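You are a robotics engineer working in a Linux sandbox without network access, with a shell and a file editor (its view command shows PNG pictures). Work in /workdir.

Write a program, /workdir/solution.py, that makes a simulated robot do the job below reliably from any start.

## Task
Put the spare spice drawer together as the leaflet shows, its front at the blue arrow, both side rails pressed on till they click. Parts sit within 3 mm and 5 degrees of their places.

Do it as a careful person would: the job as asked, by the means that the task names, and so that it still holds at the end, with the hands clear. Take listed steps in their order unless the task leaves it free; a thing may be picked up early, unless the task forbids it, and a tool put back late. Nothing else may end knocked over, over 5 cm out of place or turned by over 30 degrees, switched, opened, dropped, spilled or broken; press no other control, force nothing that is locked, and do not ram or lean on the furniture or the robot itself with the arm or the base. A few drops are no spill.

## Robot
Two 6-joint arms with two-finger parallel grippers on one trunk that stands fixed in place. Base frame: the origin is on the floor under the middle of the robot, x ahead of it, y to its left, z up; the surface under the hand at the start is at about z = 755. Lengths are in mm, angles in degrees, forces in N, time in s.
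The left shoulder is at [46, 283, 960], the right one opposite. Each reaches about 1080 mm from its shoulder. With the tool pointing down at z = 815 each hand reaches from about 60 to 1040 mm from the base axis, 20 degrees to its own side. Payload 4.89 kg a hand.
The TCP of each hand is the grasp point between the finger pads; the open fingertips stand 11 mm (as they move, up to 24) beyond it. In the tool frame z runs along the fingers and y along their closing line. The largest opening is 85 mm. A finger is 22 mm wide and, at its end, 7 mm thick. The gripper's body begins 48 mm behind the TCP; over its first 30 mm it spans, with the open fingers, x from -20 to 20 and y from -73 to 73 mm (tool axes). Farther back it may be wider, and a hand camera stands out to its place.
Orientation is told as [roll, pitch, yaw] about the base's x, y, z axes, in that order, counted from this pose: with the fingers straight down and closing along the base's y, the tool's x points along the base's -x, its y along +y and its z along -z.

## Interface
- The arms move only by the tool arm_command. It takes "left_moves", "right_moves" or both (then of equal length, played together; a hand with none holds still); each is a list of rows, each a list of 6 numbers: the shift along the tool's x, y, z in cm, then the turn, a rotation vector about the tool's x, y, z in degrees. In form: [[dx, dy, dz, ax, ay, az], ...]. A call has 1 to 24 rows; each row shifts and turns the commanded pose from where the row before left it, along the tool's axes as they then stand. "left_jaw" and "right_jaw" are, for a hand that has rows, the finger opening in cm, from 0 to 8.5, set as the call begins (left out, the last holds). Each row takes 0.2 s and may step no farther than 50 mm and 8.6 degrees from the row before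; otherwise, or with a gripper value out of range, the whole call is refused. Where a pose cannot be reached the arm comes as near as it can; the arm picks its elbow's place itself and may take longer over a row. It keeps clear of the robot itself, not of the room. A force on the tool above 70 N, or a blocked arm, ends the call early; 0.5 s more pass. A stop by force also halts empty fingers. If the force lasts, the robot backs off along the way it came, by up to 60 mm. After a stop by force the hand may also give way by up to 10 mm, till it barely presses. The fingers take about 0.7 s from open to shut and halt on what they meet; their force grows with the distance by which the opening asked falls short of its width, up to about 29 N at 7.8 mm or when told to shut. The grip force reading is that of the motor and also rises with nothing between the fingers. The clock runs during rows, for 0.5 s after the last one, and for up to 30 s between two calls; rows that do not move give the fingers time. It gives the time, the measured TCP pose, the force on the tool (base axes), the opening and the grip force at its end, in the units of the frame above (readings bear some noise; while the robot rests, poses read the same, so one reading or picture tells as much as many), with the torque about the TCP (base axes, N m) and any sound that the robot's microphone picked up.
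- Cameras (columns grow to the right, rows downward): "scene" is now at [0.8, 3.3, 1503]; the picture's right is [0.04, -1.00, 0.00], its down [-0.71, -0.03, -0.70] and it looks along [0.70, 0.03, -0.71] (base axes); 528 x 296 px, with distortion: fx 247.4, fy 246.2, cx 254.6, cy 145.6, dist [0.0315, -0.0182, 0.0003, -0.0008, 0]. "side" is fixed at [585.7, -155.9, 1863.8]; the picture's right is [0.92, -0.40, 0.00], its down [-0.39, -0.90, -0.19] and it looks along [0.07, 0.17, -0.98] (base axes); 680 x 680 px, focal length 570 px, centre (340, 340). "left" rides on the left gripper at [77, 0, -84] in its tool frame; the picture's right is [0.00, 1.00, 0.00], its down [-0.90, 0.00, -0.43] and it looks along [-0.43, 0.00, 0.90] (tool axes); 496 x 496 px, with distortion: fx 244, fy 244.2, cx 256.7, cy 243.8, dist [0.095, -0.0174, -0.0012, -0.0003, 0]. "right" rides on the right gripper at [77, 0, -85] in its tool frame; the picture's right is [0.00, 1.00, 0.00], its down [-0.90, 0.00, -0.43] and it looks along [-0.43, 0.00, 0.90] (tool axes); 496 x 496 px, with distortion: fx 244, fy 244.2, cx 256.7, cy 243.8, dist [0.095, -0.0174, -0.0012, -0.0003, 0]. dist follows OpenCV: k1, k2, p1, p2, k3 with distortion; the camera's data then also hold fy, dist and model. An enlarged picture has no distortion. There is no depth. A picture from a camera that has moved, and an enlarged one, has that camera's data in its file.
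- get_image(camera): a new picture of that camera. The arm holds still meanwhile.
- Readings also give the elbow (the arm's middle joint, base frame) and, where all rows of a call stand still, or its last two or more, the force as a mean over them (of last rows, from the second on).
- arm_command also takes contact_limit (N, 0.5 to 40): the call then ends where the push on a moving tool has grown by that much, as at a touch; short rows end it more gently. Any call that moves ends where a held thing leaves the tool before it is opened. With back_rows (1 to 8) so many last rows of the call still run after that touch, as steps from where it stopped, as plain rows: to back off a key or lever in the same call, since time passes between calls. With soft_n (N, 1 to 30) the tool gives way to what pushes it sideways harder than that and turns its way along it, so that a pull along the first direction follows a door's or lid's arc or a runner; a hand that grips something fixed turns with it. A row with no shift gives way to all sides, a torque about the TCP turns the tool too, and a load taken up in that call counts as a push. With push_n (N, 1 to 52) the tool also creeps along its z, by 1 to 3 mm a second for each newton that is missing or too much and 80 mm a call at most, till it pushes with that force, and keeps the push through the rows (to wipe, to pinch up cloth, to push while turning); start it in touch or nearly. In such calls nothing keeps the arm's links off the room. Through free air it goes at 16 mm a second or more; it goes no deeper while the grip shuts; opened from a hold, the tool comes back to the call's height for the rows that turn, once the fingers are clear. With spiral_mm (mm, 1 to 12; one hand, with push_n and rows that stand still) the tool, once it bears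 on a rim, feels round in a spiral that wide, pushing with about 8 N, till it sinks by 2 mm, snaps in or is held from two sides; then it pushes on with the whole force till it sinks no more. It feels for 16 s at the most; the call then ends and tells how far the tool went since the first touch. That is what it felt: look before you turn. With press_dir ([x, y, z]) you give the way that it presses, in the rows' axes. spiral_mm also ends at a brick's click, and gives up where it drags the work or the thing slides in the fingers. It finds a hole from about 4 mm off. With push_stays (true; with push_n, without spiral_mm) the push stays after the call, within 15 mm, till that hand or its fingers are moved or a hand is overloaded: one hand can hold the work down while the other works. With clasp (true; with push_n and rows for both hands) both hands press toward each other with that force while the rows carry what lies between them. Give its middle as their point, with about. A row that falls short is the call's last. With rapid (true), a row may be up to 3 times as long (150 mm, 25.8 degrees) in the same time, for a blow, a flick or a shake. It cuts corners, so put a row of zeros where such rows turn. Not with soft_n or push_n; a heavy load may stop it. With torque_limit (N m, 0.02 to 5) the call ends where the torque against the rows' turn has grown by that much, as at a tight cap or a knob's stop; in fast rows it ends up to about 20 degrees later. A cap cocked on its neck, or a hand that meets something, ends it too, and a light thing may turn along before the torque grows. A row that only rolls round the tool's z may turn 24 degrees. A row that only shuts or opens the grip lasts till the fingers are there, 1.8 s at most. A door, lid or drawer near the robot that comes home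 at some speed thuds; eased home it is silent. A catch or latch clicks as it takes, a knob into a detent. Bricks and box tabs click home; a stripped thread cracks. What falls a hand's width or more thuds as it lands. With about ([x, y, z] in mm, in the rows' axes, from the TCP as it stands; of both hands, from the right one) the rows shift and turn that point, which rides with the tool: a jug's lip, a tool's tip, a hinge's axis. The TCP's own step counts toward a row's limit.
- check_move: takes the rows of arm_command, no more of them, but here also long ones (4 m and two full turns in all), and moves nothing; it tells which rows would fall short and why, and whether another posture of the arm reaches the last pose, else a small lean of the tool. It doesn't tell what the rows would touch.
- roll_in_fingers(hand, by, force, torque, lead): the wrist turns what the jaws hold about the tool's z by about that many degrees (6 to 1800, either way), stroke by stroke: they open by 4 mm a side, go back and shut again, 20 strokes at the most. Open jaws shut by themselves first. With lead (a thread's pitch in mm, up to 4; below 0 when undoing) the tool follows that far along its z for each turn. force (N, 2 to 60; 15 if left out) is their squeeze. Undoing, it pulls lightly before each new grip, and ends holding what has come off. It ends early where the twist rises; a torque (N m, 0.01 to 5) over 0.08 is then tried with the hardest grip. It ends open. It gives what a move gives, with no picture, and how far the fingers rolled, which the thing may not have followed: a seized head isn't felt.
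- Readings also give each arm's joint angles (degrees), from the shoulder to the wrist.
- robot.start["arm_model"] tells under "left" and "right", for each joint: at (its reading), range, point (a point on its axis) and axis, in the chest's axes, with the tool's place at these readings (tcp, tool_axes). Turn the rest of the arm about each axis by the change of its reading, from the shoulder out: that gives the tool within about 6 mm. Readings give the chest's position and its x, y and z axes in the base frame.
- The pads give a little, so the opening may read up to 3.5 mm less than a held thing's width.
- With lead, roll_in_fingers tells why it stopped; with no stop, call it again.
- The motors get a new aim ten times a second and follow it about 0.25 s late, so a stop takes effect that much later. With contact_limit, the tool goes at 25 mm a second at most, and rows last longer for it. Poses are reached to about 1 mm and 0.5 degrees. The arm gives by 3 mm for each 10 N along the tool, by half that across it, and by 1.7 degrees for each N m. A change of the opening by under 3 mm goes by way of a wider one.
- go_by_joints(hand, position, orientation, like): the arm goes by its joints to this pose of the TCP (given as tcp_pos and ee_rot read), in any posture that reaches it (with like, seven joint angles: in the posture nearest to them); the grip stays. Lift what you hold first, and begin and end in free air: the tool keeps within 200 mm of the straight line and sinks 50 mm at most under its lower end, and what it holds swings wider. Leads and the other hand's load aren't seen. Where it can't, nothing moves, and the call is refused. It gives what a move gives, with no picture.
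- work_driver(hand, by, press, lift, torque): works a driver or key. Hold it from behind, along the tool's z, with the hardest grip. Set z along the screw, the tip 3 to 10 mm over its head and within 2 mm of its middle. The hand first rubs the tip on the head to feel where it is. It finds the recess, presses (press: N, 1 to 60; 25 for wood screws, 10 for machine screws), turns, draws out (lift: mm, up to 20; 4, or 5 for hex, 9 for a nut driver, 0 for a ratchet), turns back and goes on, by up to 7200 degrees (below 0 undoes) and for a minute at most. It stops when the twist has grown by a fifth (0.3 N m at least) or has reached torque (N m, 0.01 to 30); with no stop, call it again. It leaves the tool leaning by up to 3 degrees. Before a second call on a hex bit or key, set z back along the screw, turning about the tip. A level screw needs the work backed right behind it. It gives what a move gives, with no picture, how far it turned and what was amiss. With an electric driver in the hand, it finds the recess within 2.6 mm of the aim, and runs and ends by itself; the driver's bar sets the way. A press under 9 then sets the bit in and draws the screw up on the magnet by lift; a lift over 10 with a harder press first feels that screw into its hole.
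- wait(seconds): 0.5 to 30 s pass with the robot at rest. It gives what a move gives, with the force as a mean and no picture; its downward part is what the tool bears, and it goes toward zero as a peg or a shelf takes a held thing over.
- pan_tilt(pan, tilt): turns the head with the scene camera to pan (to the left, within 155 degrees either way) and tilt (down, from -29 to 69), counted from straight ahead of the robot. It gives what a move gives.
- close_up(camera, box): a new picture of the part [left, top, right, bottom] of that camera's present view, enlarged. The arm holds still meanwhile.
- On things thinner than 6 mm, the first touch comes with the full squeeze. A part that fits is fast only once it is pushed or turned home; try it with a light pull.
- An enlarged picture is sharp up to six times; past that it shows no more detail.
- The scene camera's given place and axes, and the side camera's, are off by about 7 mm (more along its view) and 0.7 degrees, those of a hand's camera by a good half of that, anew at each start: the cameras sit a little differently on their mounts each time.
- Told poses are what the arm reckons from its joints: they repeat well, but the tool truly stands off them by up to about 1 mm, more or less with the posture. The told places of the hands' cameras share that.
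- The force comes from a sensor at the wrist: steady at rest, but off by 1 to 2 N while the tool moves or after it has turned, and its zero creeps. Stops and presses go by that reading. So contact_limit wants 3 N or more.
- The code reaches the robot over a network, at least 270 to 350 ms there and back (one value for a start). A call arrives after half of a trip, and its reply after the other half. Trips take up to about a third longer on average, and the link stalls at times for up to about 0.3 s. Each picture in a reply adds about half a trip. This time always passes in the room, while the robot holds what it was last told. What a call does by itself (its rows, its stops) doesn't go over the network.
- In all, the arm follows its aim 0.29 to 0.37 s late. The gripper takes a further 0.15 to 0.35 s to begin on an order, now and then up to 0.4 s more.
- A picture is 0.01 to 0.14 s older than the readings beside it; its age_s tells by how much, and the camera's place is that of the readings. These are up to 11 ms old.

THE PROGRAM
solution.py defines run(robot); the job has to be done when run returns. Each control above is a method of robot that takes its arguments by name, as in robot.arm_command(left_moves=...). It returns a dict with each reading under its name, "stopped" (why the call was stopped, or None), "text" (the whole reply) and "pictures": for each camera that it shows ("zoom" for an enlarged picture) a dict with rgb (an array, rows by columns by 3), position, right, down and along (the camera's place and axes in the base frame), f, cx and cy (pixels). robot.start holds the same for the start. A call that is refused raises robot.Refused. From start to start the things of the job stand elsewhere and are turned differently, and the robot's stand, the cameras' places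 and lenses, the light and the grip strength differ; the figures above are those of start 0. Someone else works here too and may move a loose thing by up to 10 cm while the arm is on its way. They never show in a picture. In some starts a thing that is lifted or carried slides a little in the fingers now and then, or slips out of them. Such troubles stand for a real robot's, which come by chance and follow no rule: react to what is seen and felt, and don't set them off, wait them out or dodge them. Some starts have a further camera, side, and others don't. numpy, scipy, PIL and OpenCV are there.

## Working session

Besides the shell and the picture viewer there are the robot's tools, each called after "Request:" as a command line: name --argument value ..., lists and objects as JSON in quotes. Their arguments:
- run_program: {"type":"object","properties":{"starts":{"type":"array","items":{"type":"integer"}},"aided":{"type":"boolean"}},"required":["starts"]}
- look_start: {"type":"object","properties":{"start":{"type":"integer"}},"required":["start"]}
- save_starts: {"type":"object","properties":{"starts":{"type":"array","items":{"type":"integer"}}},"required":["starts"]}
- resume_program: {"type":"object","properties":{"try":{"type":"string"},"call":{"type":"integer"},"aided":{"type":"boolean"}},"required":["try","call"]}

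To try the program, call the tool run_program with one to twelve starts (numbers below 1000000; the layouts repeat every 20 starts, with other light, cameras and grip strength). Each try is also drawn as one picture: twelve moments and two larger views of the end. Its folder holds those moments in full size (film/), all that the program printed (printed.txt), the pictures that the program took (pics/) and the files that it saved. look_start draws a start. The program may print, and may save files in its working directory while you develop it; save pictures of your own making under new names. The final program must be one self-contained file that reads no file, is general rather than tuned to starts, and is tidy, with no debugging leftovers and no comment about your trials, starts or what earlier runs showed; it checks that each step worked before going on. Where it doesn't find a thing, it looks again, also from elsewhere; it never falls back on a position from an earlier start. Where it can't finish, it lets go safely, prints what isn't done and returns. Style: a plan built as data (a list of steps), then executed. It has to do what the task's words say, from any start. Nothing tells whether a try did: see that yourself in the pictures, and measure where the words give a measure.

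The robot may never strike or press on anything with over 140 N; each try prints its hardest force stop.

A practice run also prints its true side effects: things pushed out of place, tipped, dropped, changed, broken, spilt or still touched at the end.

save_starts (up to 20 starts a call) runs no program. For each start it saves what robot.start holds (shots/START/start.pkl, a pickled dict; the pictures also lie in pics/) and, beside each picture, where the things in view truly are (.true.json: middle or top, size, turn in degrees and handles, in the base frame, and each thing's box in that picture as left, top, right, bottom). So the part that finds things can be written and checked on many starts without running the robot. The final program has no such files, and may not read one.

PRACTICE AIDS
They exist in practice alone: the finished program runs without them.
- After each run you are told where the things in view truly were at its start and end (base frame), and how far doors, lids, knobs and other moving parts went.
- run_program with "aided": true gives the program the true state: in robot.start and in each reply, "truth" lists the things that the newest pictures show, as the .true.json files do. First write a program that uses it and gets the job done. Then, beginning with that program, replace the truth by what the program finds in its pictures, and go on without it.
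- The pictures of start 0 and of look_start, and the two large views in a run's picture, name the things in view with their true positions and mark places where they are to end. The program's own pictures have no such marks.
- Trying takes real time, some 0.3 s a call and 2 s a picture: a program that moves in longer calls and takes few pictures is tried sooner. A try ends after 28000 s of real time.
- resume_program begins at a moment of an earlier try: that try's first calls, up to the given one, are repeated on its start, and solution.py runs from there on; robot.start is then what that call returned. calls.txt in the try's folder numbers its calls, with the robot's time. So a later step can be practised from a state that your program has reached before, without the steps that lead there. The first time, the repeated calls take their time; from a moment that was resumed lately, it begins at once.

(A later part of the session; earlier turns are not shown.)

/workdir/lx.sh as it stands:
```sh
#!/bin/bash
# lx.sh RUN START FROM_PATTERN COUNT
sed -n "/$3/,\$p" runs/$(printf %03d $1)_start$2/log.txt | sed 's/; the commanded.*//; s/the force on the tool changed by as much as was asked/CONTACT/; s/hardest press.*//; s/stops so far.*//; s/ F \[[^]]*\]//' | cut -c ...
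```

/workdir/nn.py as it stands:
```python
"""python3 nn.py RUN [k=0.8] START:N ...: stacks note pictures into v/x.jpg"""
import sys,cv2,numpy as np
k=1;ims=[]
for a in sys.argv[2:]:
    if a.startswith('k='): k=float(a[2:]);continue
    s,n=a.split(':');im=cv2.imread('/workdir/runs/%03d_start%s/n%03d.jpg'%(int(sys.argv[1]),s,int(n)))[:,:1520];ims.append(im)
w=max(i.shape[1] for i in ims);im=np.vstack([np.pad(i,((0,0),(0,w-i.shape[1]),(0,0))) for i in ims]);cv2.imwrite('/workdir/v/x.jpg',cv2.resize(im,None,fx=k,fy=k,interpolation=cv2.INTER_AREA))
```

```bash
cd /workdir; sed -n 338,455p runs/029_start31/log.txt | sed 's/; the commanded.*//; s/the force on the tool changed by as much as was asked/CONTACT/; s/hardest press.*//; s/stops so far.*//; s/ F \[[^]]*\]//' | cut -c1-170
```

```text
#148 1723s hold right side rail right 18 [-0.00 0.00 8.50 -127.28 127.28 -0.01]
  c295 t756 R n10 {'jaw': 3.0} [679.7, -173.3, 855.3] [-1.4, 0.5, 65.1] w 30.40
#149 1738s settle right side rail [-63.42 0.38 36.62 0.21 0.96 0.14] True M(0.75 0.56)
  c299 t760 R n4 {'jaw': 3.0} [682.6, -174.4, 840.2] [0.3, -0.3, 65.1] w 30.40
  c300 t763 R n11 {'contact_limit': 8} [682.4, -174.3, 799.9] [0.3, -0.3, 65.1] w 30.40
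  c301 t766 R n4 {'jaw': 0.0} [682.4, -174.3, 800.1] [0.3, -0.3, 65.1] w 11.60
  c302 t768 R n13  [682.1, -174.4, 860.8] [0.6, -0.1, 65.1] w 0.00 stopped in row 9 (right hand): the held thing left the tool
      truth side rail [709.0, -190.0, 778.0] 162.00 114
PRINT While trying to fit the right side rail: the part has left the right hand
  c303 t770 R n4  [682.4, -174.5, 911.2] [0.6, -0.2, 65.1] w 0.00
  c304 t772 R n3  [682.2, -174.4, 915.5] [0.6, -0.2, 65.1] w 0.00
  c305 t776 L n15 {'jaw': 8.5} [450.0, 519.9, 1059.3] [-0.1, 0.1, -0.1] w 85.20
  c306 t780 R n16 {'jaw': 8.5} [449.3, -519.9, 1059.9] [-0.1, -0.2, 0.2] w 85.20
#150 1766s settle base [640.57 89.64 755.58 0.01 -0.01 98.02] True M(0.77 0.56)
  c309 t785 R n12 {'jaw': 8.5} [562.7, -195.2, 983.9] [0.1, -33.0, 9.8] w 85.20
  c311 t790 L n15 {'jaw': 8.5} [546.0, -11.6, 988.3] [0.2, -45.1, -50.0] w 85.20
#151 1790s settle right side rail [688.50 -180.62 797.31 3.31 -59.44 -22.64] False M(0.21 0.10) M(0.32 0.21) M(0.33 0.17) M(0.31 0.19) M(0.38 0.19) M(0.33 0.12) M(0.33 0.
#152 1843s settle right side rail [718.10 -192.95 771.44 179.41 59.64 162.34] True M(0.00 0.00) M(0.64 0.46) M(0.64 0.46) M(0.64 0.47) M(0.52 0.41) M(0.50 0.34) M(0.60 0.
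#153 1868s settle right side rail [717.96 -192.98 771.24 179.70 59.08 162.34] True M(0.68 0.56)
#154 2289s draw right side rail right [-11.93 -38.18 0.00]
  c316 t856 L n15  [450.1, 520.3, 1059.8] [0.0, 0.0, 0.0] w 85.20
  c317 t859 R n10 {'jaw': 0.0} [654.1, -172.9, 842.8] [-0.1, -48.0, -17.1] w 0.00
  c318 t861 R n6  [693.0, -185.6, 808.9] [-0.2, -48.0, -17.1] w 0.00
  c319 t863 R n8 {'contact_limit': 6} [693.2, -185.6, 796.1] [-0.2, -48.1, -17.1] w 0.00 stopped in row 6 (right hand): CONTACT
  c320 t866 R n10 {'push_n': 14} [691.6, -223.6, 792.0] [1.0, -48.5, -18.0] w 0.00
      truth side rail [713.0, -196.0, 776.0] 163.00 103
  c321 t871 R n21  [693.0, -227.3, 840.2] [0.2, -47.9, -17.6] w 0.00
      truth bar handle [757.0, -210.0, 801.0] -112.00 7
  c323 t876 R n16 {'jaw': 8.5} [661.0, -253.8, 1012.8] [-0.1, -12.7, 34.9] w 85.20
  c325 t881 L n17 {'jaw': 8.5} [607.3, -99.8, 961.3] [-0.1, -43.0, -55.0] w 85.20
#155 2366s settle right side rail [718.67 -222.12 773.18 -0.14 -14.55 -17.00] False M(0.17 0.05) M(0.30 0.12) M(0.27 0.08) M(0.28 0.13) M(0.41 0.19) M(0.38 0.18) M(0.34 0
#156 2376s settle right side rail [688.97 -174.66 796.25 -9.80 -51.22 -18.22] False M(0.13 0.06) M(0.20 0.10) M(0.19 0.07) M(0.18 0.12) M(0.22 0.10) M(0.19 0.06) M(0.22 0
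#157 2434s settle right side rail [736.45 -201.86 800.77 -11.32 -55.21 -12.36] True M(0.00 0.00) M(0.77 0.57) M(0.53 0.41) M(0.62 0.55) M(0.51 0.40) M(0.48 0.38) M(0.55 0
#158 2481s settle right side rail [736.45 -202.07 800.63 -11.56 -55.08 -12.23] True M(0.74 0.42) M(0.75 0.41) M(0.75 0.42) M(0.70 0.14) M(0.75 0.42) M(0.71 0.33) M(0.69 0
#159 2947s hold right side rail right 9 [17.27 -42.37 12.02 91.42 -102.05 -60.70]
  c330 t946 R n8 {'jaw': 3.0} [720.4, -244.1, 880.5] [0.0, -5.1, 68.2] w 29.60
#160 2993s settle right side rail [736.71 -201.04 800.49 -6.76 -7.22 -20.97] True M(0.67 0.16) M(0.69 0.20) M(0.61 0.23) M(0.68 0.18) M(0.68 0.16) M(0.67 0.32) M(0.58 0.0
PRINT While trying to fit the right side rail: the right side rail does not lie as it seemed to
  c334 t956 R n4  [718.3, -248.4, 929.8] [0.0, -5.1, 68.2] w 29.60
  c335 t957 R n3  [718.3, -248.2, 929.7] [0.0, -5.1, 68.2] w 29.60
  c336 t962 L n17 {'jaw': 8.5} [449.9, 520.1, 1060.1] [0.0, 0.0, 0.3] w 85.20
  c337 t966 R n17 {'jaw': 8.5} [450.1, -519.8, 1060.1] [-0.2, -0.1, 0.0] w 85.20
#161 3017s settle base [640.31 89.78 755.58 0.01 -0.01 98.03] True M(0.77 0.57)
  c340 t972 R n16 {'jaw': 8.5} [701.8, -299.7, 994.2] [0.0, -27.9, 70.0] w 85.20
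  c342 t978 L n18 {'jaw': 8.5} [700.7, -105.4, 995.1] [0.0, -28.0, -69.9] w 85.20
#162 3040s settle right side rail [736.52 -200.81 800.91 -7.21 -4.67 -21.37] True M(0.56 0.34) M(0.55 0.33) M(0.55 0.33) M(0.53 0.34) M(0.51 0.16) M(0.55 0.30) M(0.54 0.3
#163 3296s hold right side rail right 18 [-0.00 -42.37 21.04 -120.95 120.95 12.71]
  c344 t1011 R n8 {'jaw': 3.0} [714.2, -239.4, 882.5] [-4.6, -4.8, 69.0] w 29.90
#164 3332s settle right side rail [736.86 -201.09 800.34 -7.16 -5.26 -21.38] True M(0.69 0.35) M(0.68 0.29) M(0.70 0.34) M(0.68 0.33) M(0.69 0.33) M(0.63 0.12) M(0.60 0.1
  c348 t1019 R n4 {'jaw': 3.0} [715.6, -238.5, 866.9] [-5.3, -5.2, 69.1] w 29.90
  c349 t1023 R n12 {'contact_limit': 8} [720.5, -237.0, 828.1] [-5.3, -5.2, 69.1] w 29.90
  c350 t1025 R n4 {'jaw': 0.0} [720.3, -236.9, 828.0] [-5.3, -5.2, 69.2] w 12.10
  c351 t1028 R n12  [720.4, -236.8, 925.4] [-5.3, -5.1, 69.1] w 12.10
      truth bar handle [757.0, -210.0, 897.0] -112.00 8
  c352 t1033 L n18  [450.9, 520.0, 1059.6] [0.0, -0.1, -0.1] w 85.20
  c353 t1037 R n14  [749.6, 62.5, 913.8] [-0.2, -12.1, 97.8] w 12.10
      truth bar handle [766.0, 107.0, 888.0] -82.00 5
  c354 t1041 L n14 {'jaw': 8.5} [696.4, 236.7, 1077.6] [-0.1, -35.8, -70.0] w 85.20
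#165 3387s settle right side rail [-36.91 -0.08 30.93 165.93 3.84 -91.03] True M(0.62 0.31) M(0.62 0.30) M(0.62 0.30) M(0.62 0.32) M(0.61 0.29) M(0.53 0.20) M(0.52 0.19) 
#166 3388s settle base [641.28 89.40 755.57 0.01 -0.01 98.08] True M(0.77 0.64)
#167 3389s watch right side rail [-37.08 -0.09 31.24 166.06 3.88 -91.05] M(0.62 0.31) [0.28 0.09 57.83 -1.81 -4.22 -0.12]
  c358 t1058 R n7  [752.2, 62.5, 871.0] [3.9, -13.8, 97.0] w 12.10
      truth bar handle [766.0, 107.0, 843.0] -82.00 9
#168 3422s settle right side rail [-35.91 -0.18 34.21 159.51 8.07 -92.71] True M(0.38 0.16) M(0.64 0.32) M(0.67 0.25) M(0.61 0.31) M(0.61 0.31) M(0.61 0.31) M(0.49 0.15) 
#169 3423s settle base [641.33 89.52 755.55 0.01 -0.01 98.10] True M(0.76 0.58)
#170 3423s watch right side rail [-36.19 -0.22 34.49 159.59 8.28 -92.77] M(0.68 0.28) [0.18 0.48 12.80 -6.35 -4.95 0.35]
  c362 t1071 R n4  [754.5, 60.1, 869.0] [9.2, -20.0, 94.9] w 12.10
      truth bar handle [766.0, 107.0, 844.0] -82.00 12
#171 3451s settle right side rail [-35.95 0.01 34.62 159.21 10.31 -93.67] True M(0.62 0.29) M(0.54 0.29) M(0.62 0.30) M(0.62 0.29) M(0.55 0.31) M(0.54 0.17) M(0.51 0.25) 
#172 3452s settle base [641.36 89.42 755.55 0.01 -0.01 98.07] True M(0.77 0.59)
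#173 3453s watch right side rail [-36.08 0.02 34.89 159.21 10.19 -93.65] M(0.63 0.30) [0.40 0.16 15.76 -0.23 -2.18 -0.11]
  c366 t1084 R n3  [755.0, 59.2, 869.4] [11.4, -20.0, 94.1] w 12.10
      truth bar handle [766.0, 106.0, 843.0] -82.00 15
#174 3479s settle right side rail [-35.81 0.02 35.09 158.50 13.56 -95.18] True M(0.59 0.28) M(0.51 0.24) M(0.62 0.31) M(0.63 0.30) M(0.45 0.13) M(0.47 0.24) M(0.46 0.10) 
#175 3480s settle base [641.20 89.54 755.55 0.00 -0.01 98.08] True M(0.76 0.59)
#176 3480s watch right side rail [-35.96 -0.02 35.29 158.50 13.58 -95.18] M(0.63 0.31) [0.13 -0.56 15.88 -0.52 -3.82 0.06]
  c370 t1096 R n3  [756.4, 60.1, 868.9] [15.4, -20.4, 92.7] w 12.10
      truth bar handle [766.0, 107.0, 842.0] -82.00 18
#177 3506s settle right side rail [-36.21 0.09 35.19 80.21 68.43 169.62] True M(0.55 0.29) M(0.55 0.31) M(0.56 0.27) M(0.55 0.30) M(0.54 0.22) M(0.56 0.30) M(0.54 0.26) M
#178 3507s settle base [641.18 89.52 755.55 0.00 -0.01 98.09] True M(0.78 0.62)
#179 3507s watch right side rail [-36.24 0.05 35.38 78.18 68.30 167.47] M(0.59 0.47) [0.44 0.64 16.03 -0.10 -80.19 0.17]
  c374 t1110 R n14  [756.1, 58.9, 865.5] [28.3, -18.8, 88.2] w 12.10
      truth bar handle [759.0, 105.0, 835.0] -82.00 31
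PRINT While trying to fit the right side rail: the right arm fell short
  c375 t1111 R n5  [754.9, 57.8, 884.0] [28.1, -18.9, 88.2] w 12.10
      truth bar handle [758.0, 104.0, 854.0] -82.00 31
  c376 t1115 L n14 {'jaw': 8.5} [450.1, 520.1, 1059.5] [0.0, 0.0, 0.0] w 85.20
#180 3534s settle base [641.08 89.60 755.55 0.00 -0.01 98.03] True M(0.78 0.57)
  c379 t1120 L n13 {'jaw': 8.5} [664.7, 104.8, 1084.6] [0.0, -22.9, 0.0] w 85.20
#181 3549s settle right side rail [-35.59 2.18 35.24 127.75 62.88 -139.85] True M(0.54 0.25) M(0.54 0.31) M(0.53 0.28) M(0.56 0.32) M(0.55 0.32) M(0.48 0.26) M(0.51 0.19)
#182 3630s relay right side rail right [19.61 -45.92 4.43 72.41 -96.91 -77.69] [0.00 0.00 8.50 127.28 -127.28 -0.00] [527.60 -109.72 911.54 -32.41 -21.84 -65.48]
  c381 t1155 L n13  [450.2, 519.9, 1059.5] [0.0, -0.2, -0.1] w 85.20
  c382 t1161 R n24  [492.3, -134.5, 935.0] [36.7, -3.5, 4.3] w 12.10
      truth bar handle [527.0, -125.0, 891.0] -160.00 49
  c383 t1166 L n20 {'jaw': 3.0} [527.9, -71.5, 962.5] [-34.8, 13.0, 18.0] w 29.90
#183 3696s settle right side rail [-33.73 0.63 38.70 127.51 57.12 -137.65] True M(0.48 0.29) M(0.74 0.63) M(0.73 0.61) M(0.57 0.26) M(0.62 0.34) M(0.61 0.31) M(0.74 0.60)
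  c387 t1174 L n4 {'jaw': 3.0} [528.9, -81.2, 945.5] [-30.1, 16.3, 19.7] w 29.90
  c388 t1177 L n11 {'contact_limit': 8} [526.5, -104.0, 913.2] [-29.9, 16.8, 19.7] w 29.90
  c389 t1179 L n4 {'jaw': 0.0} [526.5, -103.9, 913.2] [-29.9, 16.8, 19.7] w 11.60
  c390 t1182 R n4 {'jaw': 2.0} [492.4, -134.4, 934.7] [37.0, -3.5, 4.3] w 20.10
  c391 t1184 R n6  [491.8, -167.8, 979.1] [37.0, -3.5, 4.3] w 20.10
  c392 t1187 R n11 {'jaw': 8.5} [448.9, -520.1, 1059.3] [0.0, 0.0, -0.1] w 84.80
  c393 t1193 L n24  [744.3, 104.3, 899.8] [-0.2, 0.2, -82.0] w 11.60
      truth bar handle [739.0, 103.0, 870.0] 98.00 77
  c394 t1194 L n1  [744.2, 104.2, 899.7] [-0.2, 0.2, -81.9] w 11.60
  c395 t1199 R n19 {'jaw': 8.5} [683.3, -64.0, 1043.8] [0.1, -47.9, 69.7] w 84.80
#184 3748s settle right side rail [-2.05 -0.35 7.73 -179.33 -47.98 -90.15] True M(0.56 0.33) M(0.58 0.34) M(0.55 0.36) M(0.54 0.22) M(0.45 0.16) M(0.51 0.36) M(0.48 0.32)
#185 3755s settle base [641.37 88.57 755.54 0.00 -0.01 98.06] True M(0.76 0.47) M(0.76 0.48) M(0.76 0.47)
#186 3755s watch right side rail [-2.19 -0.41 7.56 -179.27 -47.76 -90.13] M(0.66 0.35) [0.31 1.46 58.88 0.41 47.56 -0.17]
  c399 t1218 L n9  [747.0, 105.5, 860.9] [-40.2, 0.3, -82.0] w 11.60
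      truth bar handle [724.0, 102.0, 841.0] 98.00 37
PRINT While trying to fit the right side rail: the left arm fell short
  c400 t1220 L n6  [745.2, 106.5, 878.8] [-39.9, 0.2, -81.9] w 11.60
      truth bar handle [722.0, 103.0, 859.0] 98.00 37
PRINT While trying to fit the right side rail: the left arm fell short
  c401 t1221 L n4  [743.2, 106.3, 888.9] [-39.8, 0.2, -81.9] w 11.60
      truth bar handle [720.0, 102.0, 869.0] 98.00 37
  c402 t1226 R n19 {'jaw': 8.5} [449.9, -520.0, 1059.0] [0.0, -0.1, 0.0] w 84.80
```

```bash
cd /workdir; sed -n 44,112p runs/029_start33/log.txt | sed 's/; the commanded.*//; s/the force on the tool changed by as much as was asked/CONTACT/; s/hardest press.*//; s/stops so far.*//; s/ F \[[^]]*\]//' | cut -c1-160; grep -n "back panel" runs/029_start33/log.txt | tail -5 | cut -c1-200
```

```text
  c36 t132 L n12 {'contact_limit': 8} [806.3, 255.6, 812.5] [0.0, -0.2, -108.3] w 31.20
  c37 t134 L n4 {'jaw': 0.0} [806.2, 255.5, 812.7] [-0.2, 0.3, -108.3] w 12.80
CHAOS drop back panel 6 11
  c38 t137 L n6  [805.7, 255.5, 868.1] [-0.2, 0.2, -108.3] w 12.80
      truth back panel [806.0, 256.0, 846.0] -108.00 0
  c39 t139 L n6 {'jaw': 3.8} [806.0, 255.4, 905.2] [-0.2, 0.2, -108.3] w 37.90
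      truth back panel [830.0, 247.0, 775.0] -103.00 90
  c40 t141 L n7 {'jaw': 0.0} [806.0, 255.5, 914.2] [-0.2, 0.2, -108.3] w 0.00
PRINT While trying to fit the back panel: the part has left the left hand
  c41 t147 L n24 {'jaw': 8.5} [448.9, 519.2, 1058.6] [-0.1, -0.4, -0.1] w 85.20
#28 424s settle base [711.98 -14.54 755.02 -0.00 -0.00 110.77] True M(0.77 0.48) M(0.78 0.48) M(0.56 0.37) M(0.55 0.39)
  c44 t153 L n11 {'jaw': 8.5} [769.1, 283.3, 1013.6] [0.0, -12.8, -34.9] w 85.20
  c46 t158 R n17 {'jaw': 8.5} [688.8, 88.8, 993.2] [0.0, -43.0, 55.1] w 85.20
#29 447s settle back panel [809.90 251.37 764.57 -0.36 3.43 -12.95] False M(0.18 0.09) M(0.24 0.11) M(0.24 0.10) M(0.22 0.11)
#30 597s settle back panel [858.07 240.55 773.13 -78.55 -89.82 65.90] True M(0.09 0.02) M(0.80 0.67) M(0.80 0.67) M(0.80 0.67) M(0.83 0.63) M(0.83 0.63) M(0.71 
#31 598s doubt -7.33
#32 626s settle back panel [858.05 240.50 773.08 -49.32 -89.77 36.66] True M(0.84 0.66)
#33 627s doubt -11.24
#34 661s hold back panel left 18 [16.55 -62.00 29.00 69.28 -69.28 -69.28]
  c51 t204 R n17  [449.2, -519.3, 1060.2] [0.2, 0.1, 0.0] w 85.20
  c52 t209 L n22 {'jaw': 7.6} [816.6, 186.8, 843.7] [0.3, 0.1, 77.5] w 76.00
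#35 685s settle back panel [858.70 240.53 772.41 74.50 -89.92 -87.10] True M(0.86 0.63)
#36 685s doubt -15.05
  c55 t212 L n3 {'jaw': 7.6} [817.1, 185.9, 829.5] [0.0, -0.1, 77.5] w 76.00
  c56 t215 L n12 {'contact_limit': 8} [817.0, 185.9, 789.4] [0.0, 0.0, 77.5] w 76.00
  c57 t218 L n4 {'jaw': 0.0} [817.0, 185.9, 789.6] [0.0, 0.0, 77.5] w 58.00
  c58 t221 L n12  [817.2, 185.9, 888.5] [0.0, 0.0, 77.5] w 58.00
      truth back panel [830.0, 247.0, 874.0] -102.00 91
#37 715s relay back panel left [16.55 -62.00 29.00 69.28 -69.28 -69.28] [-2.50 0.00 50.49 127.28 127.28 0.00] [574.72 175.54 879.38 23.51 -40.73 56.77]
  c59 t230 L n17  [624.6, 136.7, 912.1] [44.9, 0.2, 150.1] w 58.00
      truth back panel [565.0, 159.0, 902.0] -30.00 135
  c60 t236 R n23 {'jaw': 3.1} [537.1, 109.3, 951.2] [44.9, -0.1, -30.0] w 30.80
#38 777s settle back panel [-62.82 -28.10 16.90 -158.04 89.23 -68.55] True M(0.70 0.42) M(0.52 0.15) M(0.64 0.39) M(0.70 0.42) M(0.50 0.10) M(0.55 0.18) M(0.55 
#39 777s doubt -39.33
  c64 t246 R n3 {'jaw': 3.1} [542.9, 118.4, 942.3] [44.5, 0.3, -30.0] w 30.80
  c65 t250 R n11 {'contact_limit': 8} [557.0, 142.3, 913.3] [44.5, 0.3, -29.5] w 30.80
  c66 t252 R n4 {'jaw': 0.0} [557.0, 143.5, 915.3] [44.7, 0.2, -29.4] w 13.20
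      truth back panel [563.0, 157.0, 900.0] -29.00 136
  c67 t255 L n4 {'jaw': 6.6} [622.9, 134.4, 909.9] [45.0, 0.0, 150.2] w 66.00
  c68 t257 L n6  [643.8, 170.6, 950.7] [45.0, 0.0, 150.2] w 66.00
  c69 t263 L n24 {'jaw': 8.5} [513.3, 407.3, 1059.7] [-4.6, 13.9, 42.5] w 84.80
  c70 t266 L n12 {'jaw': 8.5} [450.4, 520.3, 1059.9] [0.0, -0.1, 0.2] w 84.80
  c71 t271 R n18  [681.3, 66.9, 912.3] [0.0, 0.4, 20.8] w 13.20
      truth back panel [680.0, 67.0, 891.0] 21.00 180
  c72 t275 L n16 {'jaw': 8.5} [618.2, 238.7, 973.3] [-0.1, -48.0, -70.3] w 84.80
#40 854s settle back panel [1.23 -3.11 50.15 179.80 -0.28 89.82] True M(0.39 0.22) M(0.83 0.54) M(0.83 0.54) M(0.83 0.54) M(0.83 0.54) M(0.62 0.21) M(0.83 0.54)
#41 854s doubt -38.88
#42 854s settle base [711.96 -14.14 755.00 -0.00 -0.00 110.80] True M(0.74 0.68)
#43 855s watch back panel [1.23 -3.03 50.05 179.81 -0.22 89.84] M(0.84 0.56) [-6.15 1.26 99.18 0.19 0.21 0.17]
  c76 t286 R n7  [680.9, 72.7, 869.5] [0.0, 0.3, 20.8] w 12.80
      truth back panel [680.0, 73.0, 848.0] 21.00 180
#44 882s settle back panel [0.91 -3.15 49.94 179.91 -0.31 89.82] True M(0.78 0.48) M(0.78 0.48) M(0.78 0.48) M(0.59 0.13) M(0.62 0.13) M(0.78 0.48) M(0.60 0.07)
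#45 882s doubt -38.22
#46 883s settle base [711.98 -13.98 754.99 -0.00 -0.00 110.79] True M(0.76 0.67)
#47 884s watch back panel [1.00 -3.10 49.90 179.92 -0.28 89.81] M(0.79 0.49) [-0.86 -0.50 56.55 0.20 0.30 0.16]
  c80 t294 R n3  [679.9, 73.7, 869.8] [0.5, 0.2, 20.8] w 12.80
  c81 t299 R n16 {'contact_limit': 8} [680.8, 73.6, 813.4] [0.4, 0.1, 20.7] w 12.80
      truth back panel [679.0, 73.0, 792.0] 21.00 180
#48 902s pushed 0 1.60
#49 923s settle back panel [0.38 -3.09 49.98 179.92 -0.21 89.88] True M(0.79 0.42) M(0.71 0.31) M(0.79 0.44) M(0.75 0.25) M(0.65 0.18) M(0.74 0.25) M(0.60 0.10)
#50 924s doubt -39.14
#51 924s settle base [711.90 -14.24 754.98 -0.01 -0.01 110.78] True M(0.78 0.68)
#52 925s watch back panel [0.29 -3.07 49.95 179.88 -0.25 89.82] M(0.80 0.44) [0.07 -1.42 0.00 -0.03 -0.15 0.07]
  c85 t308 R n4 {'jaw': 2.1} [680.9, 73.6, 811.5] [0.4, 0.1, 20.7] w 21.10
  c86 t311 R n6  [680.3, 73.2, 867.0] [0.4, 0.1, 20.7] w 21.10
#53 951s settle back panel [92.87 -1.23 8.04 -0.05 -2.49 -0.01] True M(0.66 0.34) M(0.67 0.33) M(0.51 0.23) M(0.50 0.27)
#54 951s doubt -93.03
#55 951s seated back panel [0.55 1.94 -0.10] 2.49
#56 952s hold drawer front right 18 [-19.00 0.00 77.45 127.28 127.28 0.00]
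106:#52 925s watch back panel [0.29 -3.07 49.95 179.88 -0.25 89.82] M(0.80 0.44) [0.07 -1.42 0.00 -0.03 -0.15 0.07]
109:#53 951s settle back panel [92.87 -1.23 8.04 -0.05 -2.49 -0.01] True M(0.66 0.34) M(0.67 0.33) M(0.51 0.23) M(0.50 0.27)
111:#55 951s seated back panel [0.55 1.94 -0.10] 2.49
499:#209 3219s settle back panel [90.99 0.18 7.01 0.31 -0.61 -0.00] True M(0.63 0.26) M(0.63 0.26) M(0.63 0.26) M(0.64 0.30)
501:#211 3220s seated back panel [-0.27 0.63 -1.02] 0.68
```

```bash
cd /workdir; python3 nn.py 29 k=0.9 33:35 33:40; sed -n '/^Match\|^class Match/,$p' src/c_vision.py | head -70
```

```text
Match = namedtuple("Match", "share weakest firmness evidence", defaults=(0, 0, 0, 0))
SHORT_EDGE = np.diag([10.0, 10, 10, 1, 1, 1])    # as much as one short edge tells of a pose


def with_riders(body, scene):
    return [body] + [other for other in scene if body in other.chain()[1:]]


def match(views, body, scene):
    found, expected = np.zeros((2, 6, 6))
    matched = total = 0.0
    for trace in traces_of(views, with_riders(body, scene), scene, 1.5):
        trust = trace.misfit(0.5)[1]
        J = trace.leverage([body])
        found += J.T * (trust * trace.weight) @ J
        expected += J.T * trace.weight @ J
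        matched, total = matched + trust @ trace.weight, total + trace.weight.sum()
    return Match(matched / (total + SHORT_EDGE[0, 0]), eigvalsh(found + 0.4 * SHORT_EDGE, expected + SHORT_EDGE)[0],
                 eigvalsh(found, SHORT_EDGE)[0], matched - 0.4 * total)


# ---------------------------------------------------------------------------------- searching


class Probes:
    """A few edge and surface samples of a body and of what rides on it, in the body's frame."""

    def __init__(self, root, group, most):
        pieces = [Body(body.name, body.shape, inv(root.world) @ body.world) for body in group]
        edges, skins = [], []
        for piece in pieces:
            edge, T, R = piece.shape.edges[0], piece.local, piece.local[:3, :3]
            points, normals, colours = piece.shape.skin
            edges.append((apply(T, edge.points), edge.tangents @ R.T, edge.normals @ R.T, edge.radii))
            skins.append((apply(T, points), normals @ R.T, colours))
        self.edge = Edge(*(f[spread_over(len(f), most)] for f in map(np.concatenate, zip(*edges))))
        self.points, self.normals, self.colours = (f[spread_over(len(f), most // 2)]
                                                   for f in map(np.concatenate, zip(*skins)))
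        self.middle = self.edge.points.mean(0)
        self.sights = unit(np.array([p for p in itertools.product(range(-2, 3), repeat=3) if 2 in np.abs(p)]))
        points = np.r_[self.edge.points, self.points]
        on_rod = ~np.r_[self.edge.normals[:, 0], self.normals].any(1)
        self.open = np.array([on_rod | (np.min([p.cast(eye, points - eye, -0.5) for p in pieces], 0) > 1)
                              for eye in self.middle + 500 * self.sights])

    def open_to(self, eyes):
        """For each eye, the edge and the surface samples that the body itself doesn't hide."""
        return np.split(self.open[((eyes - self.middle) @ self.sights.T).argmax(1)], [len(self.edge.points)], 1)


class Clues:
    """What one view says about where a body is; what the other things in it account for says nothing."""

    def __init__(self, view, probes, others, near):
        self.view, self.probes = view, probes
        self.scale = norm(near - view.eye) / view.f
        columns, rows = np.meshgrid(*(np.arange(0, n + 4, 4) for n in view.size))
        rays = view.rays(np.c_[columns.ravel(), rows.ravel()])
        depths = [body.cast(view.eye, rays, 0).reshape(rows.shape) for body in others + view.blinds]
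        nearest = np.min(depths, 0).clip(max=1e4)
        self.depth = cv2.dilate(nearest, np.ones((2, 2)), anchor=(0, 0))
        known_edges = np.zeros(view.size[::-1], np.uint8)
        for trace in traces_of([view], others, others, 0):
            half = trace.normals[:, ::-1] * [1, -1] * SAMPLE_STEP / 2 / trace.scale[:, None]
            strokes = np.rint(np.stack([trace.pixels - half, trace.pixels + half], 1)).astype(np.int32)
            cv2.polylines(known_edges, strokes, False, 1, 2)
        self.to_edge = [cv2.distanceTransform(known_edges | ~edges, cv2.DIST_L2, 3) for edges in view.edge_maps]
        masks = {name: view.is_colour(name, view.tones) for name in COLOURS}
        known_colour, cells = masks["metal"], tuple((np.indices(view.size[::-1]) + 2) // 4)
        for body, depth in zip(others, depths):
```

View /workdir/v/x.jpg

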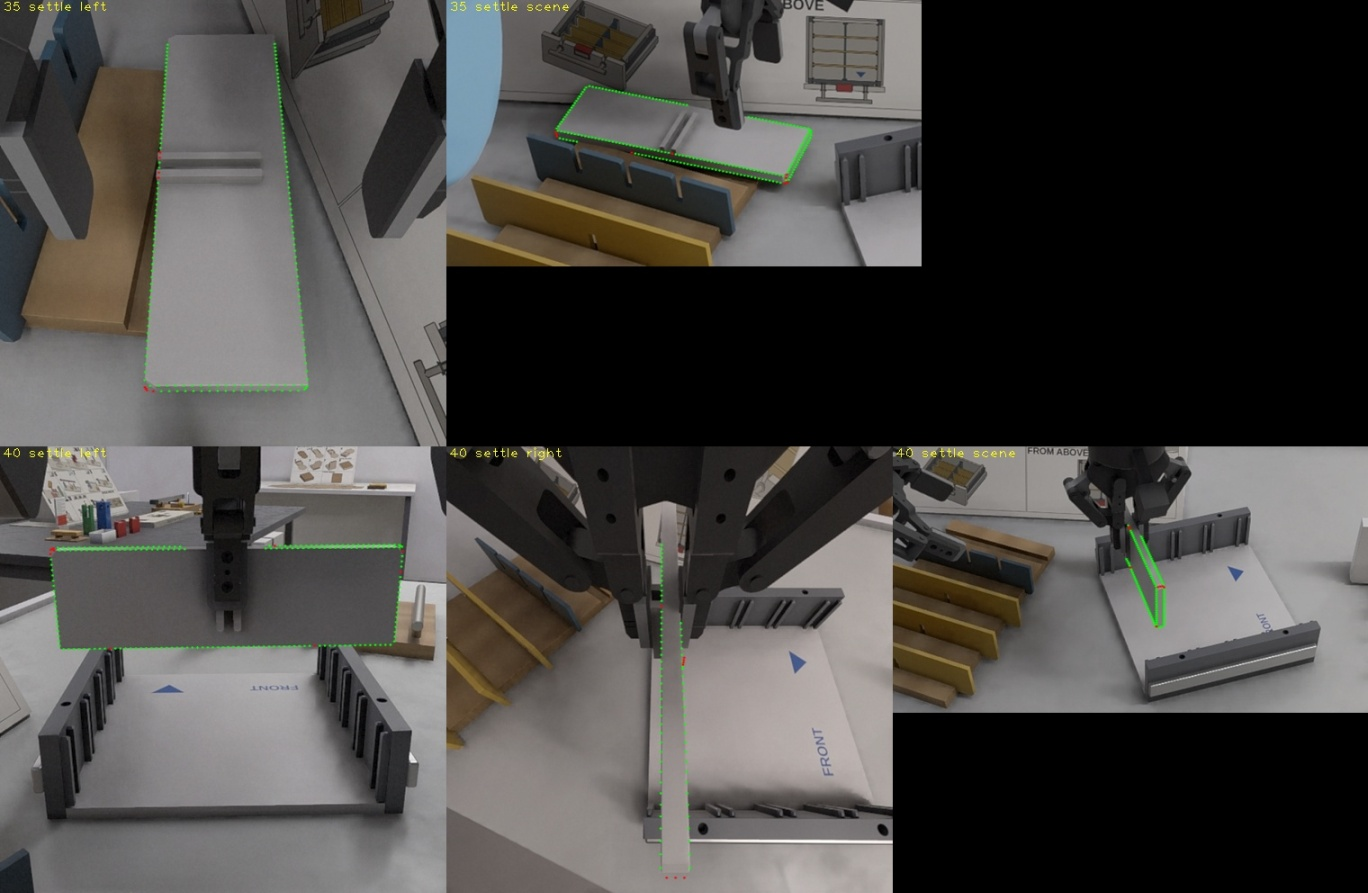

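```bash
cd /workdir; W=150 ./lx.sh 29 32 "CHAOS drop drawer front" 200 | grep -v -E "settle base|jaw': 8.5" | head -60
```

```text
(no output)
```

```bash
cd /workdir; W=170 ./lx.sh 29 48 "CHAOS drop back" 200 | grep -v -E "settle base|jaw': 8.5" | head -24; ls runs/029_start48/*.pkl runs/029_start32/*.pkl runs/029_start33/*.pkl runs/029_start31/*.pkl | tr '\n' ' '
```

```text
CHAOS drop back panel 7 11
  c39 t125 L n7  [838.8, 344.9, 875.8] [0.1, 0.1, 86.7] w 12.90
      truth back panel [839.0, 343.0, 855.0] -93.00 0
  c40 t127 L n6 {'jaw': 3.8} [838.8, 344.4, 913.0] [0.1, 0.1, 86.7] w 38.10
      truth back panel [876.0, 342.0, 772.0] -94.00 112
  c41 t130 L n6 {'jaw': 0.0} [838.8, 344.4, 913.0] [0.1, 0.1, 86.7] w 0.00
PRINT While trying to fit the back panel: the part has left the left hand
#29 396s settle back panel [839.69 343.96 763.20 0.50 -1.81 -3.21] False M(0.32 0.14) M(0.32 0.24) M(0.34 0.12) M(0.29 0.19)
#30 538s settle back panel [901.29 340.65 759.17 -0.05 -67.73 -3.49] True M(0.04 0.01) M(0.68 0.56) M(0.83 0.64) M(0.79 0.65) M(0.79 0.65) M(0.54 0.15) M(0.74 0.54) M(0.6
#31 538s doubt 0.18
#32 586s settle back panel [847.61 343.98 781.31 179.97 -67.69 -3.51] True M(0.75 0.49) M(0.75 0.49) M(0.75 0.49) M(0.67 0.39)
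#33 587s doubt -1.70
PRINT While trying to fit the back panel: no hand can get at the back panel
#35 684s settle back panel [847.64 343.94 781.20 179.97 -67.63 -3.46] True M(0.73 0.51)
#36 684s doubt 2.84
PRINT While trying to fit the back panel: no hand can get at the back panel
#38 815s settle back panel [901.44 340.56 758.93 -0.30 -67.53 -3.25] True M(0.83 0.63)
#39 815s doubt -4.33
PRINT While trying to fit the back panel: no hand can get at the back panel
#41 908s settle back panel [901.00 340.55 759.07 -0.34 -67.58 -3.32] True M(0.82 0.56)
#42 908s doubt -9.53
PRINT While trying to fit the back panel: no hand can get at the back panel
PRINT Not done: fit the back panel; fit the drawer front; fit the lengthwise divider; fit the rear cross divider; fit the middle cross divider; fit the front cross divide
END 970s
runs/029_start31/case030_discover.pkl runs/029_start31/case043_hand.pkl runs/029_start31/case079_hand.pkl runs/029_start31/case152_discover.pkl runs/029_start31/case156_confirm.pkl runs/029_start31/case157_discover.pkl runs/029_start31/case184_hand.pkl runs/029_start31/case189_confirm.pkl runs/029_start31/case190_discover.pkl runs/029_start31/case207_confirm.pkl runs/029_start31/case208_discover.pkl runs/029_start31/case214_confirm.pkl runs/029_start31/case216_confirm.pkl runs/029_start31/case217_discover.pkl runs/029_start31/case219_confirm.pkl runs/029_start31/case220_discover.pkl runs/029_start31/case222_confirm.pkl runs/029_start31/case223_discover.pkl runs/029_start31/case228_hand.pkl runs/029_start31/replies.pkl runs/029_start31/state041.pkl runs/029_start31/state177.pkl runs/029_start31/state302.pkl runs/029_start31/state333.pkl runs/029_start31/state374.pkl runs/029_start31/state399.pkl runs/029_start31/state411.pkl runs/029_start31/state472.pkl runs/029_start32/case051_discover.pkl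 runs/029_start32/replies.pkl runs/029_start32/state089.pkl runs/029_start32/state108.pkl runs/029_start32/state130.pkl runs/029_start32/state148.pkl runs/029_start33/case030_discover.pkl runs/029_start33/case042_hand.pkl runs/029_start33/case162_confirm.pkl runs/029_start33/case162_discover.pkl runs/029_start33/replies.pkl runs/029_start33/state040.pkl runs/029_start33/state132.pkl runs/029_start33/state312.pkl runs/029_start33/state339.pkl runs/029_start33/state354.pkl runs/029_start33/state398.pkl runs/029_start48/case030_discover.pkl runs/029_start48/replies.pkl runs/029_start48/state041.pkl runs/029_start48/state051.pkl runs/029_start48/state061.pkl runs/029_start48/state066.pkl 
```

```bash
cd /workdir; head -1 runs/029_start32/log.txt; n=$(grep -n "PRINT" runs/029_start32/log.txt | head -1 | cut -d: -f1); sed -n "$((n-6)),\$p" runs/029_start32/log.txt | sed 's/; the commanded.*//; s/the force on the tool changed by as much as was asked/CONTACT/; s/hardest press.*//; s/stops so far.*//' | cut -c1-170 | grep -v -E "settle base|jaw': 8.5" | head -50; python3 nn.py 29 k=0.8 48:41 32:54
```

```text
CHAOS {'rear cross divider': (0, 0.7448455193771217), 'front cross divider': (1, 0.35133866870544783), 'right side rail': (1, 0.7783086853401769)}
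#46 602s settle drawer front [0.18 -19.08 77.75 -179.98 -0.10 -89.89] True M(0.80 0.70)
#48 605s watch drawer front [0.23 -19.05 77.78 -179.98 -0.11 -89.90] M(0.80 0.70) [0.17 0.53 105.96 0.09 0.25 -0.25]
  c89 t247 R n7  [615.9, 13.3, 906.0] [0.0, 0.0, 94.4] F [-0.4, 0.1, 0.1] w 0.00 stopped in row 7 (right hand): the held thing left the tool
      truth drawer front [564.0, 39.0, 773.0] -82.00 90
PRINT While trying to fit the drawer front: the part has left the right hand
#50 654s settle drawer front [641.80 14.19 768.74 -0.42 3.22 7.47] False M(0.19 0.11) M(0.23 0.13) M(0.16 0.10) M(0.19 0.09)
#51 773s settle drawer front [602.45 44.89 782.13 85.08 -89.93 -77.31] True M(0.02 0.00) M(0.74 0.64) M(0.75 0.64) M(0.75 0.64) M(0.00 0.00) M(0.75 0.64) M(0.74 0.64) M(0
#52 804s settle drawer front [602.49 44.94 782.18 73.72 -89.91 -65.98] True M(0.74 0.62)
#53 876s hold drawer front left 18 [13.49 0.00 24.00 -69.28 -69.28 69.28]
  c101 t323 R n16  [449.9, -520.5, 1059.7] [0.1, -0.1, 0.0] F [-1.7, -2.5, -1.0] w 85.30
  c102 t326 L n7 {'jaw': 6.6} [578.6, 41.9, 850.8] [-0.1, 0.1, -82.2] F [2.6, -7.1, 0.9] w 65.90
#54 903s settle drawer front [602.66 44.71 782.48 93.79 -89.86 -86.06] True M(0.73 0.63)
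  c105 t329 L n3 {'jaw': 6.6} [578.6, 41.2, 835.5] [-0.1, 0.1, -82.2] F [2.5, -7.3, 1.1] w 65.90
  c106 t332 L n11 {'contact_limit': 8} [578.8, 41.0, 795.7] [-0.1, 0.1, -82.2] F [-0.3, 0.1, 0.2] w 65.90
  c107 t334 L n4 {'jaw': 0.0} [578.4, 41.0, 795.7] [-0.2, 0.1, -82.2] F [-1.6, 0.3, 1.5] w 50.00
  c108 t337 L n4 {'jaw': 6.8} [578.4, 40.9, 795.7] [-0.2, 0.0, -82.2] F [0.4, -0.2, 0.4] w 68.40
PRINT While trying to fit the drawer front: the fingers did not close on the drawer front as they should
  c109 t339 L n4  [578.6, 40.9, 845.6] [-0.2, 0.0, -82.2] F [0.0, -0.7, -0.1] w 68.40
  c110 t341 L n5  [578.9, 40.8, 915.3] [-0.2, 0.0, -82.2] F [-0.3, -0.1, -0.3] w 68.40
#56 945s settle drawer front [603.58 44.72 783.62 167.48 -89.10 -159.77] True M(0.75 0.58)
#57 987s hold drawer front right 18 [13.49 -43.00 24.00 69.28 -69.28 -69.28]
  c118 t378 L n14  [449.8, 520.0, 1060.9] [0.2, -0.1, 0.1] F [-0.7, 3.5, -0.2] w 85.30
  c119 t384 R n24 {'jaw': 6.6} [599.4, -43.8, 916.0] [8.7, -5.9, 51.3] F [-0.4, -0.8, 0.3] w 65.90
  c120 t387 R n9 {'jaw': 6.6} [585.1, -1.7, 850.9] [-0.9, -0.2, 97.4] F [-0.2, -0.2, 0.1] w 65.90
#58 1020s settle drawer front [603.28 44.72 782.34 50.34 -89.63 -42.63] True M(0.70 0.57)
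  c124 t391 R n4 {'jaw': 6.6} [585.2, -1.6, 835.3] [0.2, -0.1, 97.4] F [-0.4, 0.1, -0.2] w 65.90
  c125 t394 R n11 {'contact_limit': 8} [585.3, -1.3, 795.0] [0.2, -0.1, 97.4] F [-0.1, -0.3, 0.5] w 65.90
  c126 t397 R n4 {'jaw': 0.0} [585.1, -1.3, 795.1] [0.2, -0.1, 97.5] F [-0.5, 0.1, 0.2] w 50.00
  c127 t399 R n4 {'jaw': 6.8} [585.0, -1.3, 795.1] [0.2, -0.1, 97.6] F [0.1, -1.0, 0.6] w 68.40
PRINT While trying to fit the drawer front: the fingers did not close on the drawer front as they should
  c128 t401 R n4  [585.1, -1.1, 844.8] [0.2, -0.1, 97.6] F [-0.8, -0.4, -0.2] w 68.40
  c129 t403 R n5  [585.4, -1.1, 915.0] [0.2, -0.1, 97.6] F [-0.5, -0.2, -0.4] w 68.40
#60 1060s settle drawer front [604.30 44.67 782.14 95.28 -89.95 -87.48] True M(0.70 0.67)
#61 1083s hold drawer front left 18 [13.49 43.00 24.00 -69.28 -69.28 69.28]
  c137 t440 L n19 {'jaw': 6.6} [574.2, 84.1, 851.0] [0.1, -0.1, -82.1] F [0.3, 0.4, 0.0] w 66.20
#62 1103s settle drawer front [604.23 44.59 782.31 39.83 -89.86 -31.98] True M(0.71 0.64)
  c141 t443 L n3 {'jaw': 6.6} [574.0, 84.2, 835.9] [0.0, 0.4, -82.1] F [0.1, 0.0, -0.2] w 66.20
  c142 t446 L n11 {'contact_limit': 8} [574.5, 84.1, 795.9] [0.0, 0.4, -82.1] F [0.6, 0.4, 0.4] w 66.20
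  c143 t449 L n4 {'jaw': 0.0} [574.1, 84.0, 796.1] [-0.2, 0.3, -82.2] F [-0.5, 1.2, -0.1] w 50.00
  c144 t452 L n4 {'jaw': 6.8} [574.0, 84.0, 796.1] [-0.2, 0.3, -82.2] F [0.1, 0.1, 0.3] w 68.40
      truth drawer front [567.0, 40.0, 773.0] -83.00 90
PRINT While trying to fit the drawer front: the fingers did not close on the drawer front as they should
  c145 t453 L n4  [574.0, 84.2, 846.2] [-0.2, 0.3, -82.2] F [0.5, 0.5, 0.0] w 68.40
  c146 t455 L n5  [574.4, 84.3, 915.4] [-0.2, 0.3, -82.2] F [0.2, 0.2, -0.3] w 68.40
#64 1149s settle drawer front [605.68 44.87 782.23 11.22 -89.72 -3.97] True M(0.70 0.64)
#65 1169s hold drawer front right 18 [13.49 -70.00 24.00 69.28 -69.28 -69.28]
  c155 t491 L n13  [450.2, 520.6, 1058.9] [0.0, -0.1, 0.1] F [-1.2, 3.9, -0.7] w 85.30
  c156 t496 R n18 {'jaw': 6.6} [591.0, -27.4, 850.5] [0.3, -0.1, 97.4] F [-0.3, -0.6, 0.5] w 66.20
#66 1194s settle drawer front [605.45 44.73 782.36 41.39 -89.71 -34.06] True M(0.70 0.58)
  c160 t499 R n3 {'jaw': 6.6} [590.5, -27.8, 835.5] [0.3, -0.1, 97.4] F [-0.2, 0.0, -0.5] w 66.20
```

View /workdir/v/x.jpg

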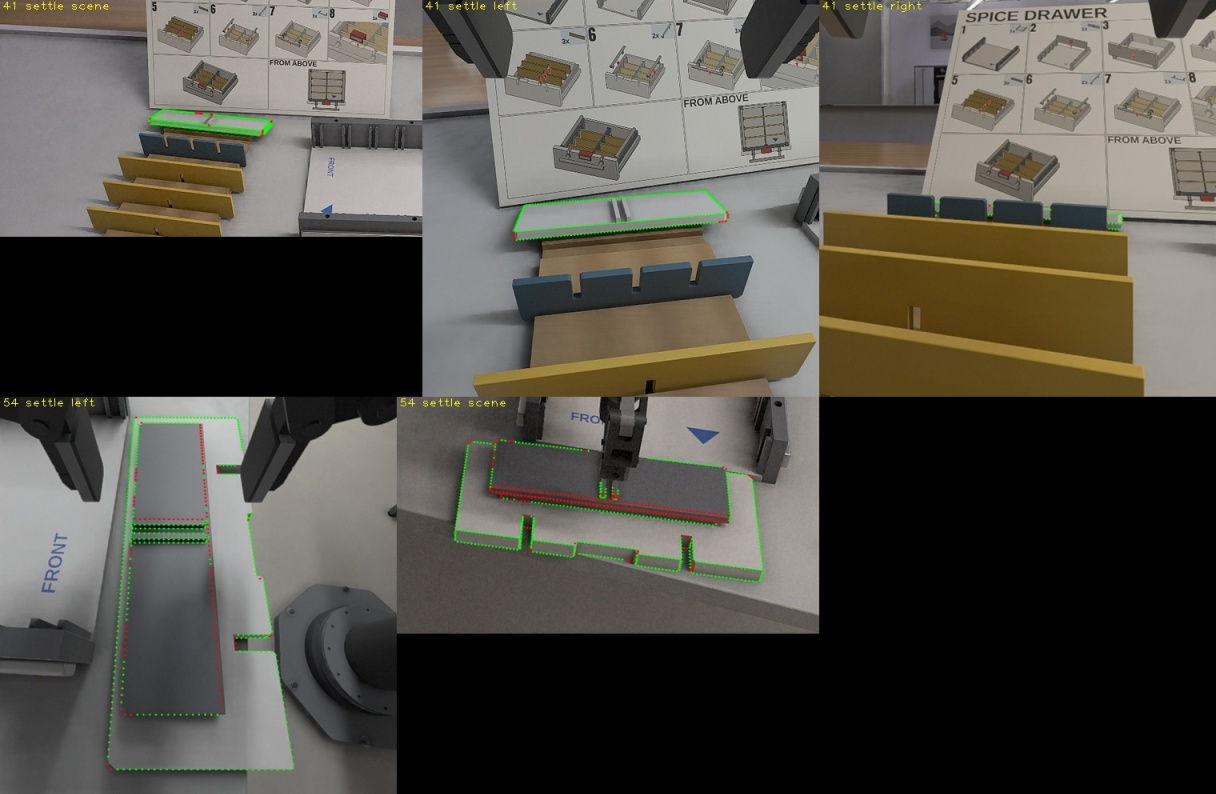

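```bash
cd /workdir; python3 nn.py 29 k=0.62 31:153 31:158
```

```text
(no output)
```

View /workdir/v/x.jpg

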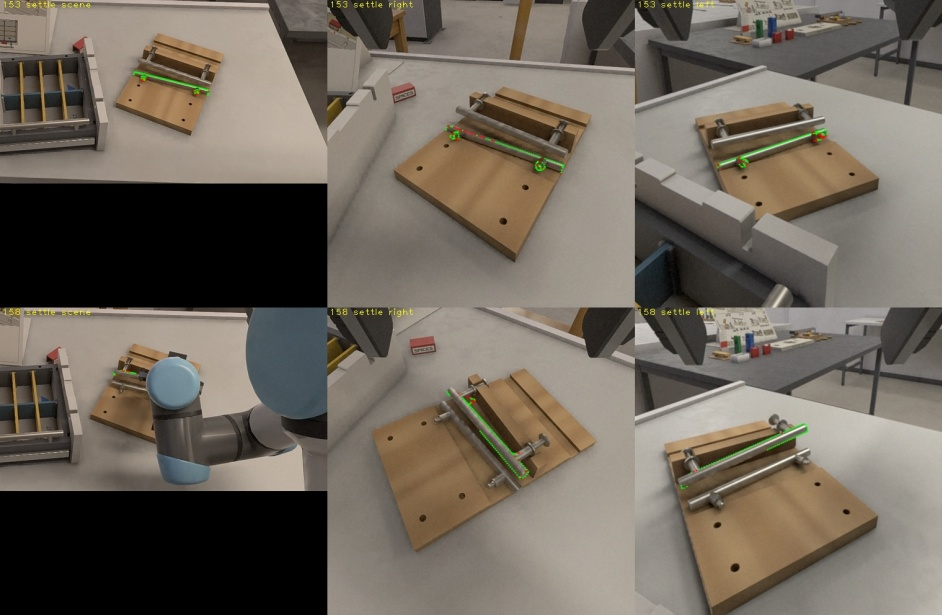

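```bash
cd /workdir; cat cases.py; cat ed.py; diff -rq src old/src_029; cmp solution.py old/final_026.py
```

```text
"""Loads the dumped vision cases (runs/*/case*.pkl)."""
import os;os.environ['OPENBLAS_NUM_THREADS']='1'
import sys,glob,pickle,time,types,cv2,numpy as np
cv2.setNumThreads(1)
sys.modules['sol']=types.ModuleType('sol');g=sys.modules['sol'].__dict__
for f in sorted(glob.glob('/workdir/src/*.py')): exec(compile(open(f).read().replace('\n_wrap()\n','\n'),f,'exec'),g)
globals().update({k:v for k,v in g.items() if not k.startswith('__') and k not in('print','run')})
rpy,overlay,fmt=g['_rpy'],g['_overlay'],g['_fmt']
NOTES=[]
g['note']=lambda tag,body,views,scene,*a:NOTES.append((tag,body and body.world,a))
class Offline(Assembly):
    def shoot(s,*a): return []
START=pickle.load(open('/workdir/shots/0/start.pkl','rb'))
def load_case(path):
    c=pickle.load(open(path,'rb'));j=Offline(types.SimpleNamespace(start=START));j.table.local=pose(z=c['level']);j.calibrated=True
    for n,(T,p) in c['things'].items(): j.things[n].put(T)
    for n,(T,p) in c['things'].items():
        if p: j.things[n].put(T,j.things[p])
    views=[]
    for v in c['views']:
        T=v['world'];cam=types.SimpleNamespace(name=v['name'],stand=Frame(T,anchor=T),mount=Frame(np.eye(4)),white=v['white'])
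        pic=dict(rgb=cv2.imdecode(v['png'],1),f=v['f'],cx=v['centre'][0]+.5,cy=v['centre'][1]+.5,position=T[:3,3],right=T[:3,0],down=T[:3,1],along=T[:3,2])
        views.append(View(pic,cam,[Body(n,Shape([Box(*b) for b in B],[Rod(*r) for r in R]),W) for n,W,B,R in v['blinds']]))
    return c,j,j.things[c['body']],views
def show(j,body,views,name='',out=None):
    im=np.hstack([overlay(v,[body] if body in j.scene else [],j.scene,name) for v in views[:3]])[...,::-1]
    if out: cv2.imwrite(out,im)
    return im
def stack(ims,out='/workdir/v/x.jpg',k=1):
    w=max(i.shape[1] for i in ims);im=np.vstack([np.pad(i,((0,0),(0,w-i.shape[1]),(0,0))) for i in ims]);cv2.imwrite(out,cv2.resize(im,None,fx=k,fy=k,interpolation=cv2.INTER_AREA))
def solve(path):
    c,j,body,views=load_case(path);NOTES.clear();t=time.time()
    if c['tag']=='discover': ok=j.discover(body,views,c['spot'])
    elif c['tag']=='confirm': ok=j.confirm(body,views,*c['args'])
    else:
        arm=j.arms[0];arm.tool=Frame(c['tool']);arm.held=body;body.put(body.world,arm.tool);arm.width=c.get('width',0);ok=j.see_in_hand(arm,views)
    tag,T,a=[n for n in NOTES if n[0]=='settle'][0];ms=[m for m in a if isinstance(m,Match)];k=int(np.argmax([m.share+m.weakest/3 for m in ms]))
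    print(path.replace('/workdir/','').replace('runs/','').replace('_start','/').replace('case','').replace('.pkl',''),c['body'][:12],len(views),'OK ' if ok else 'no ','%ds'%(time.time()-t),np.round(rpy(T)).astype(int),fmt(ms[k]),'#%d'%k,flush=True)
    body.put(T);return j,body,views
if __name__=='__main__':
    for p in sys.argv[1:]: solve(p)
def sub(f,a,b,n=1):
    p='/workdir/src/'+f; s=open(p).read()
    assert s.count(a)>=1,('missing',a[:60])
    assert n==0 or s.count(a)==n,('count',s.count(a),a[:60])
    open(p,'w').write(s.replace(a,b))
def between(f,a,b,new):
    p='/workdir/src/'+f; s=open(p).read()
    assert s.count(a)==1,('count',s.count(a),a)
    i=s.index(a); j=s.index(b,i+1) if b else len(s)
    open(p,'w').write(s[:i]+new+s[j:])
```

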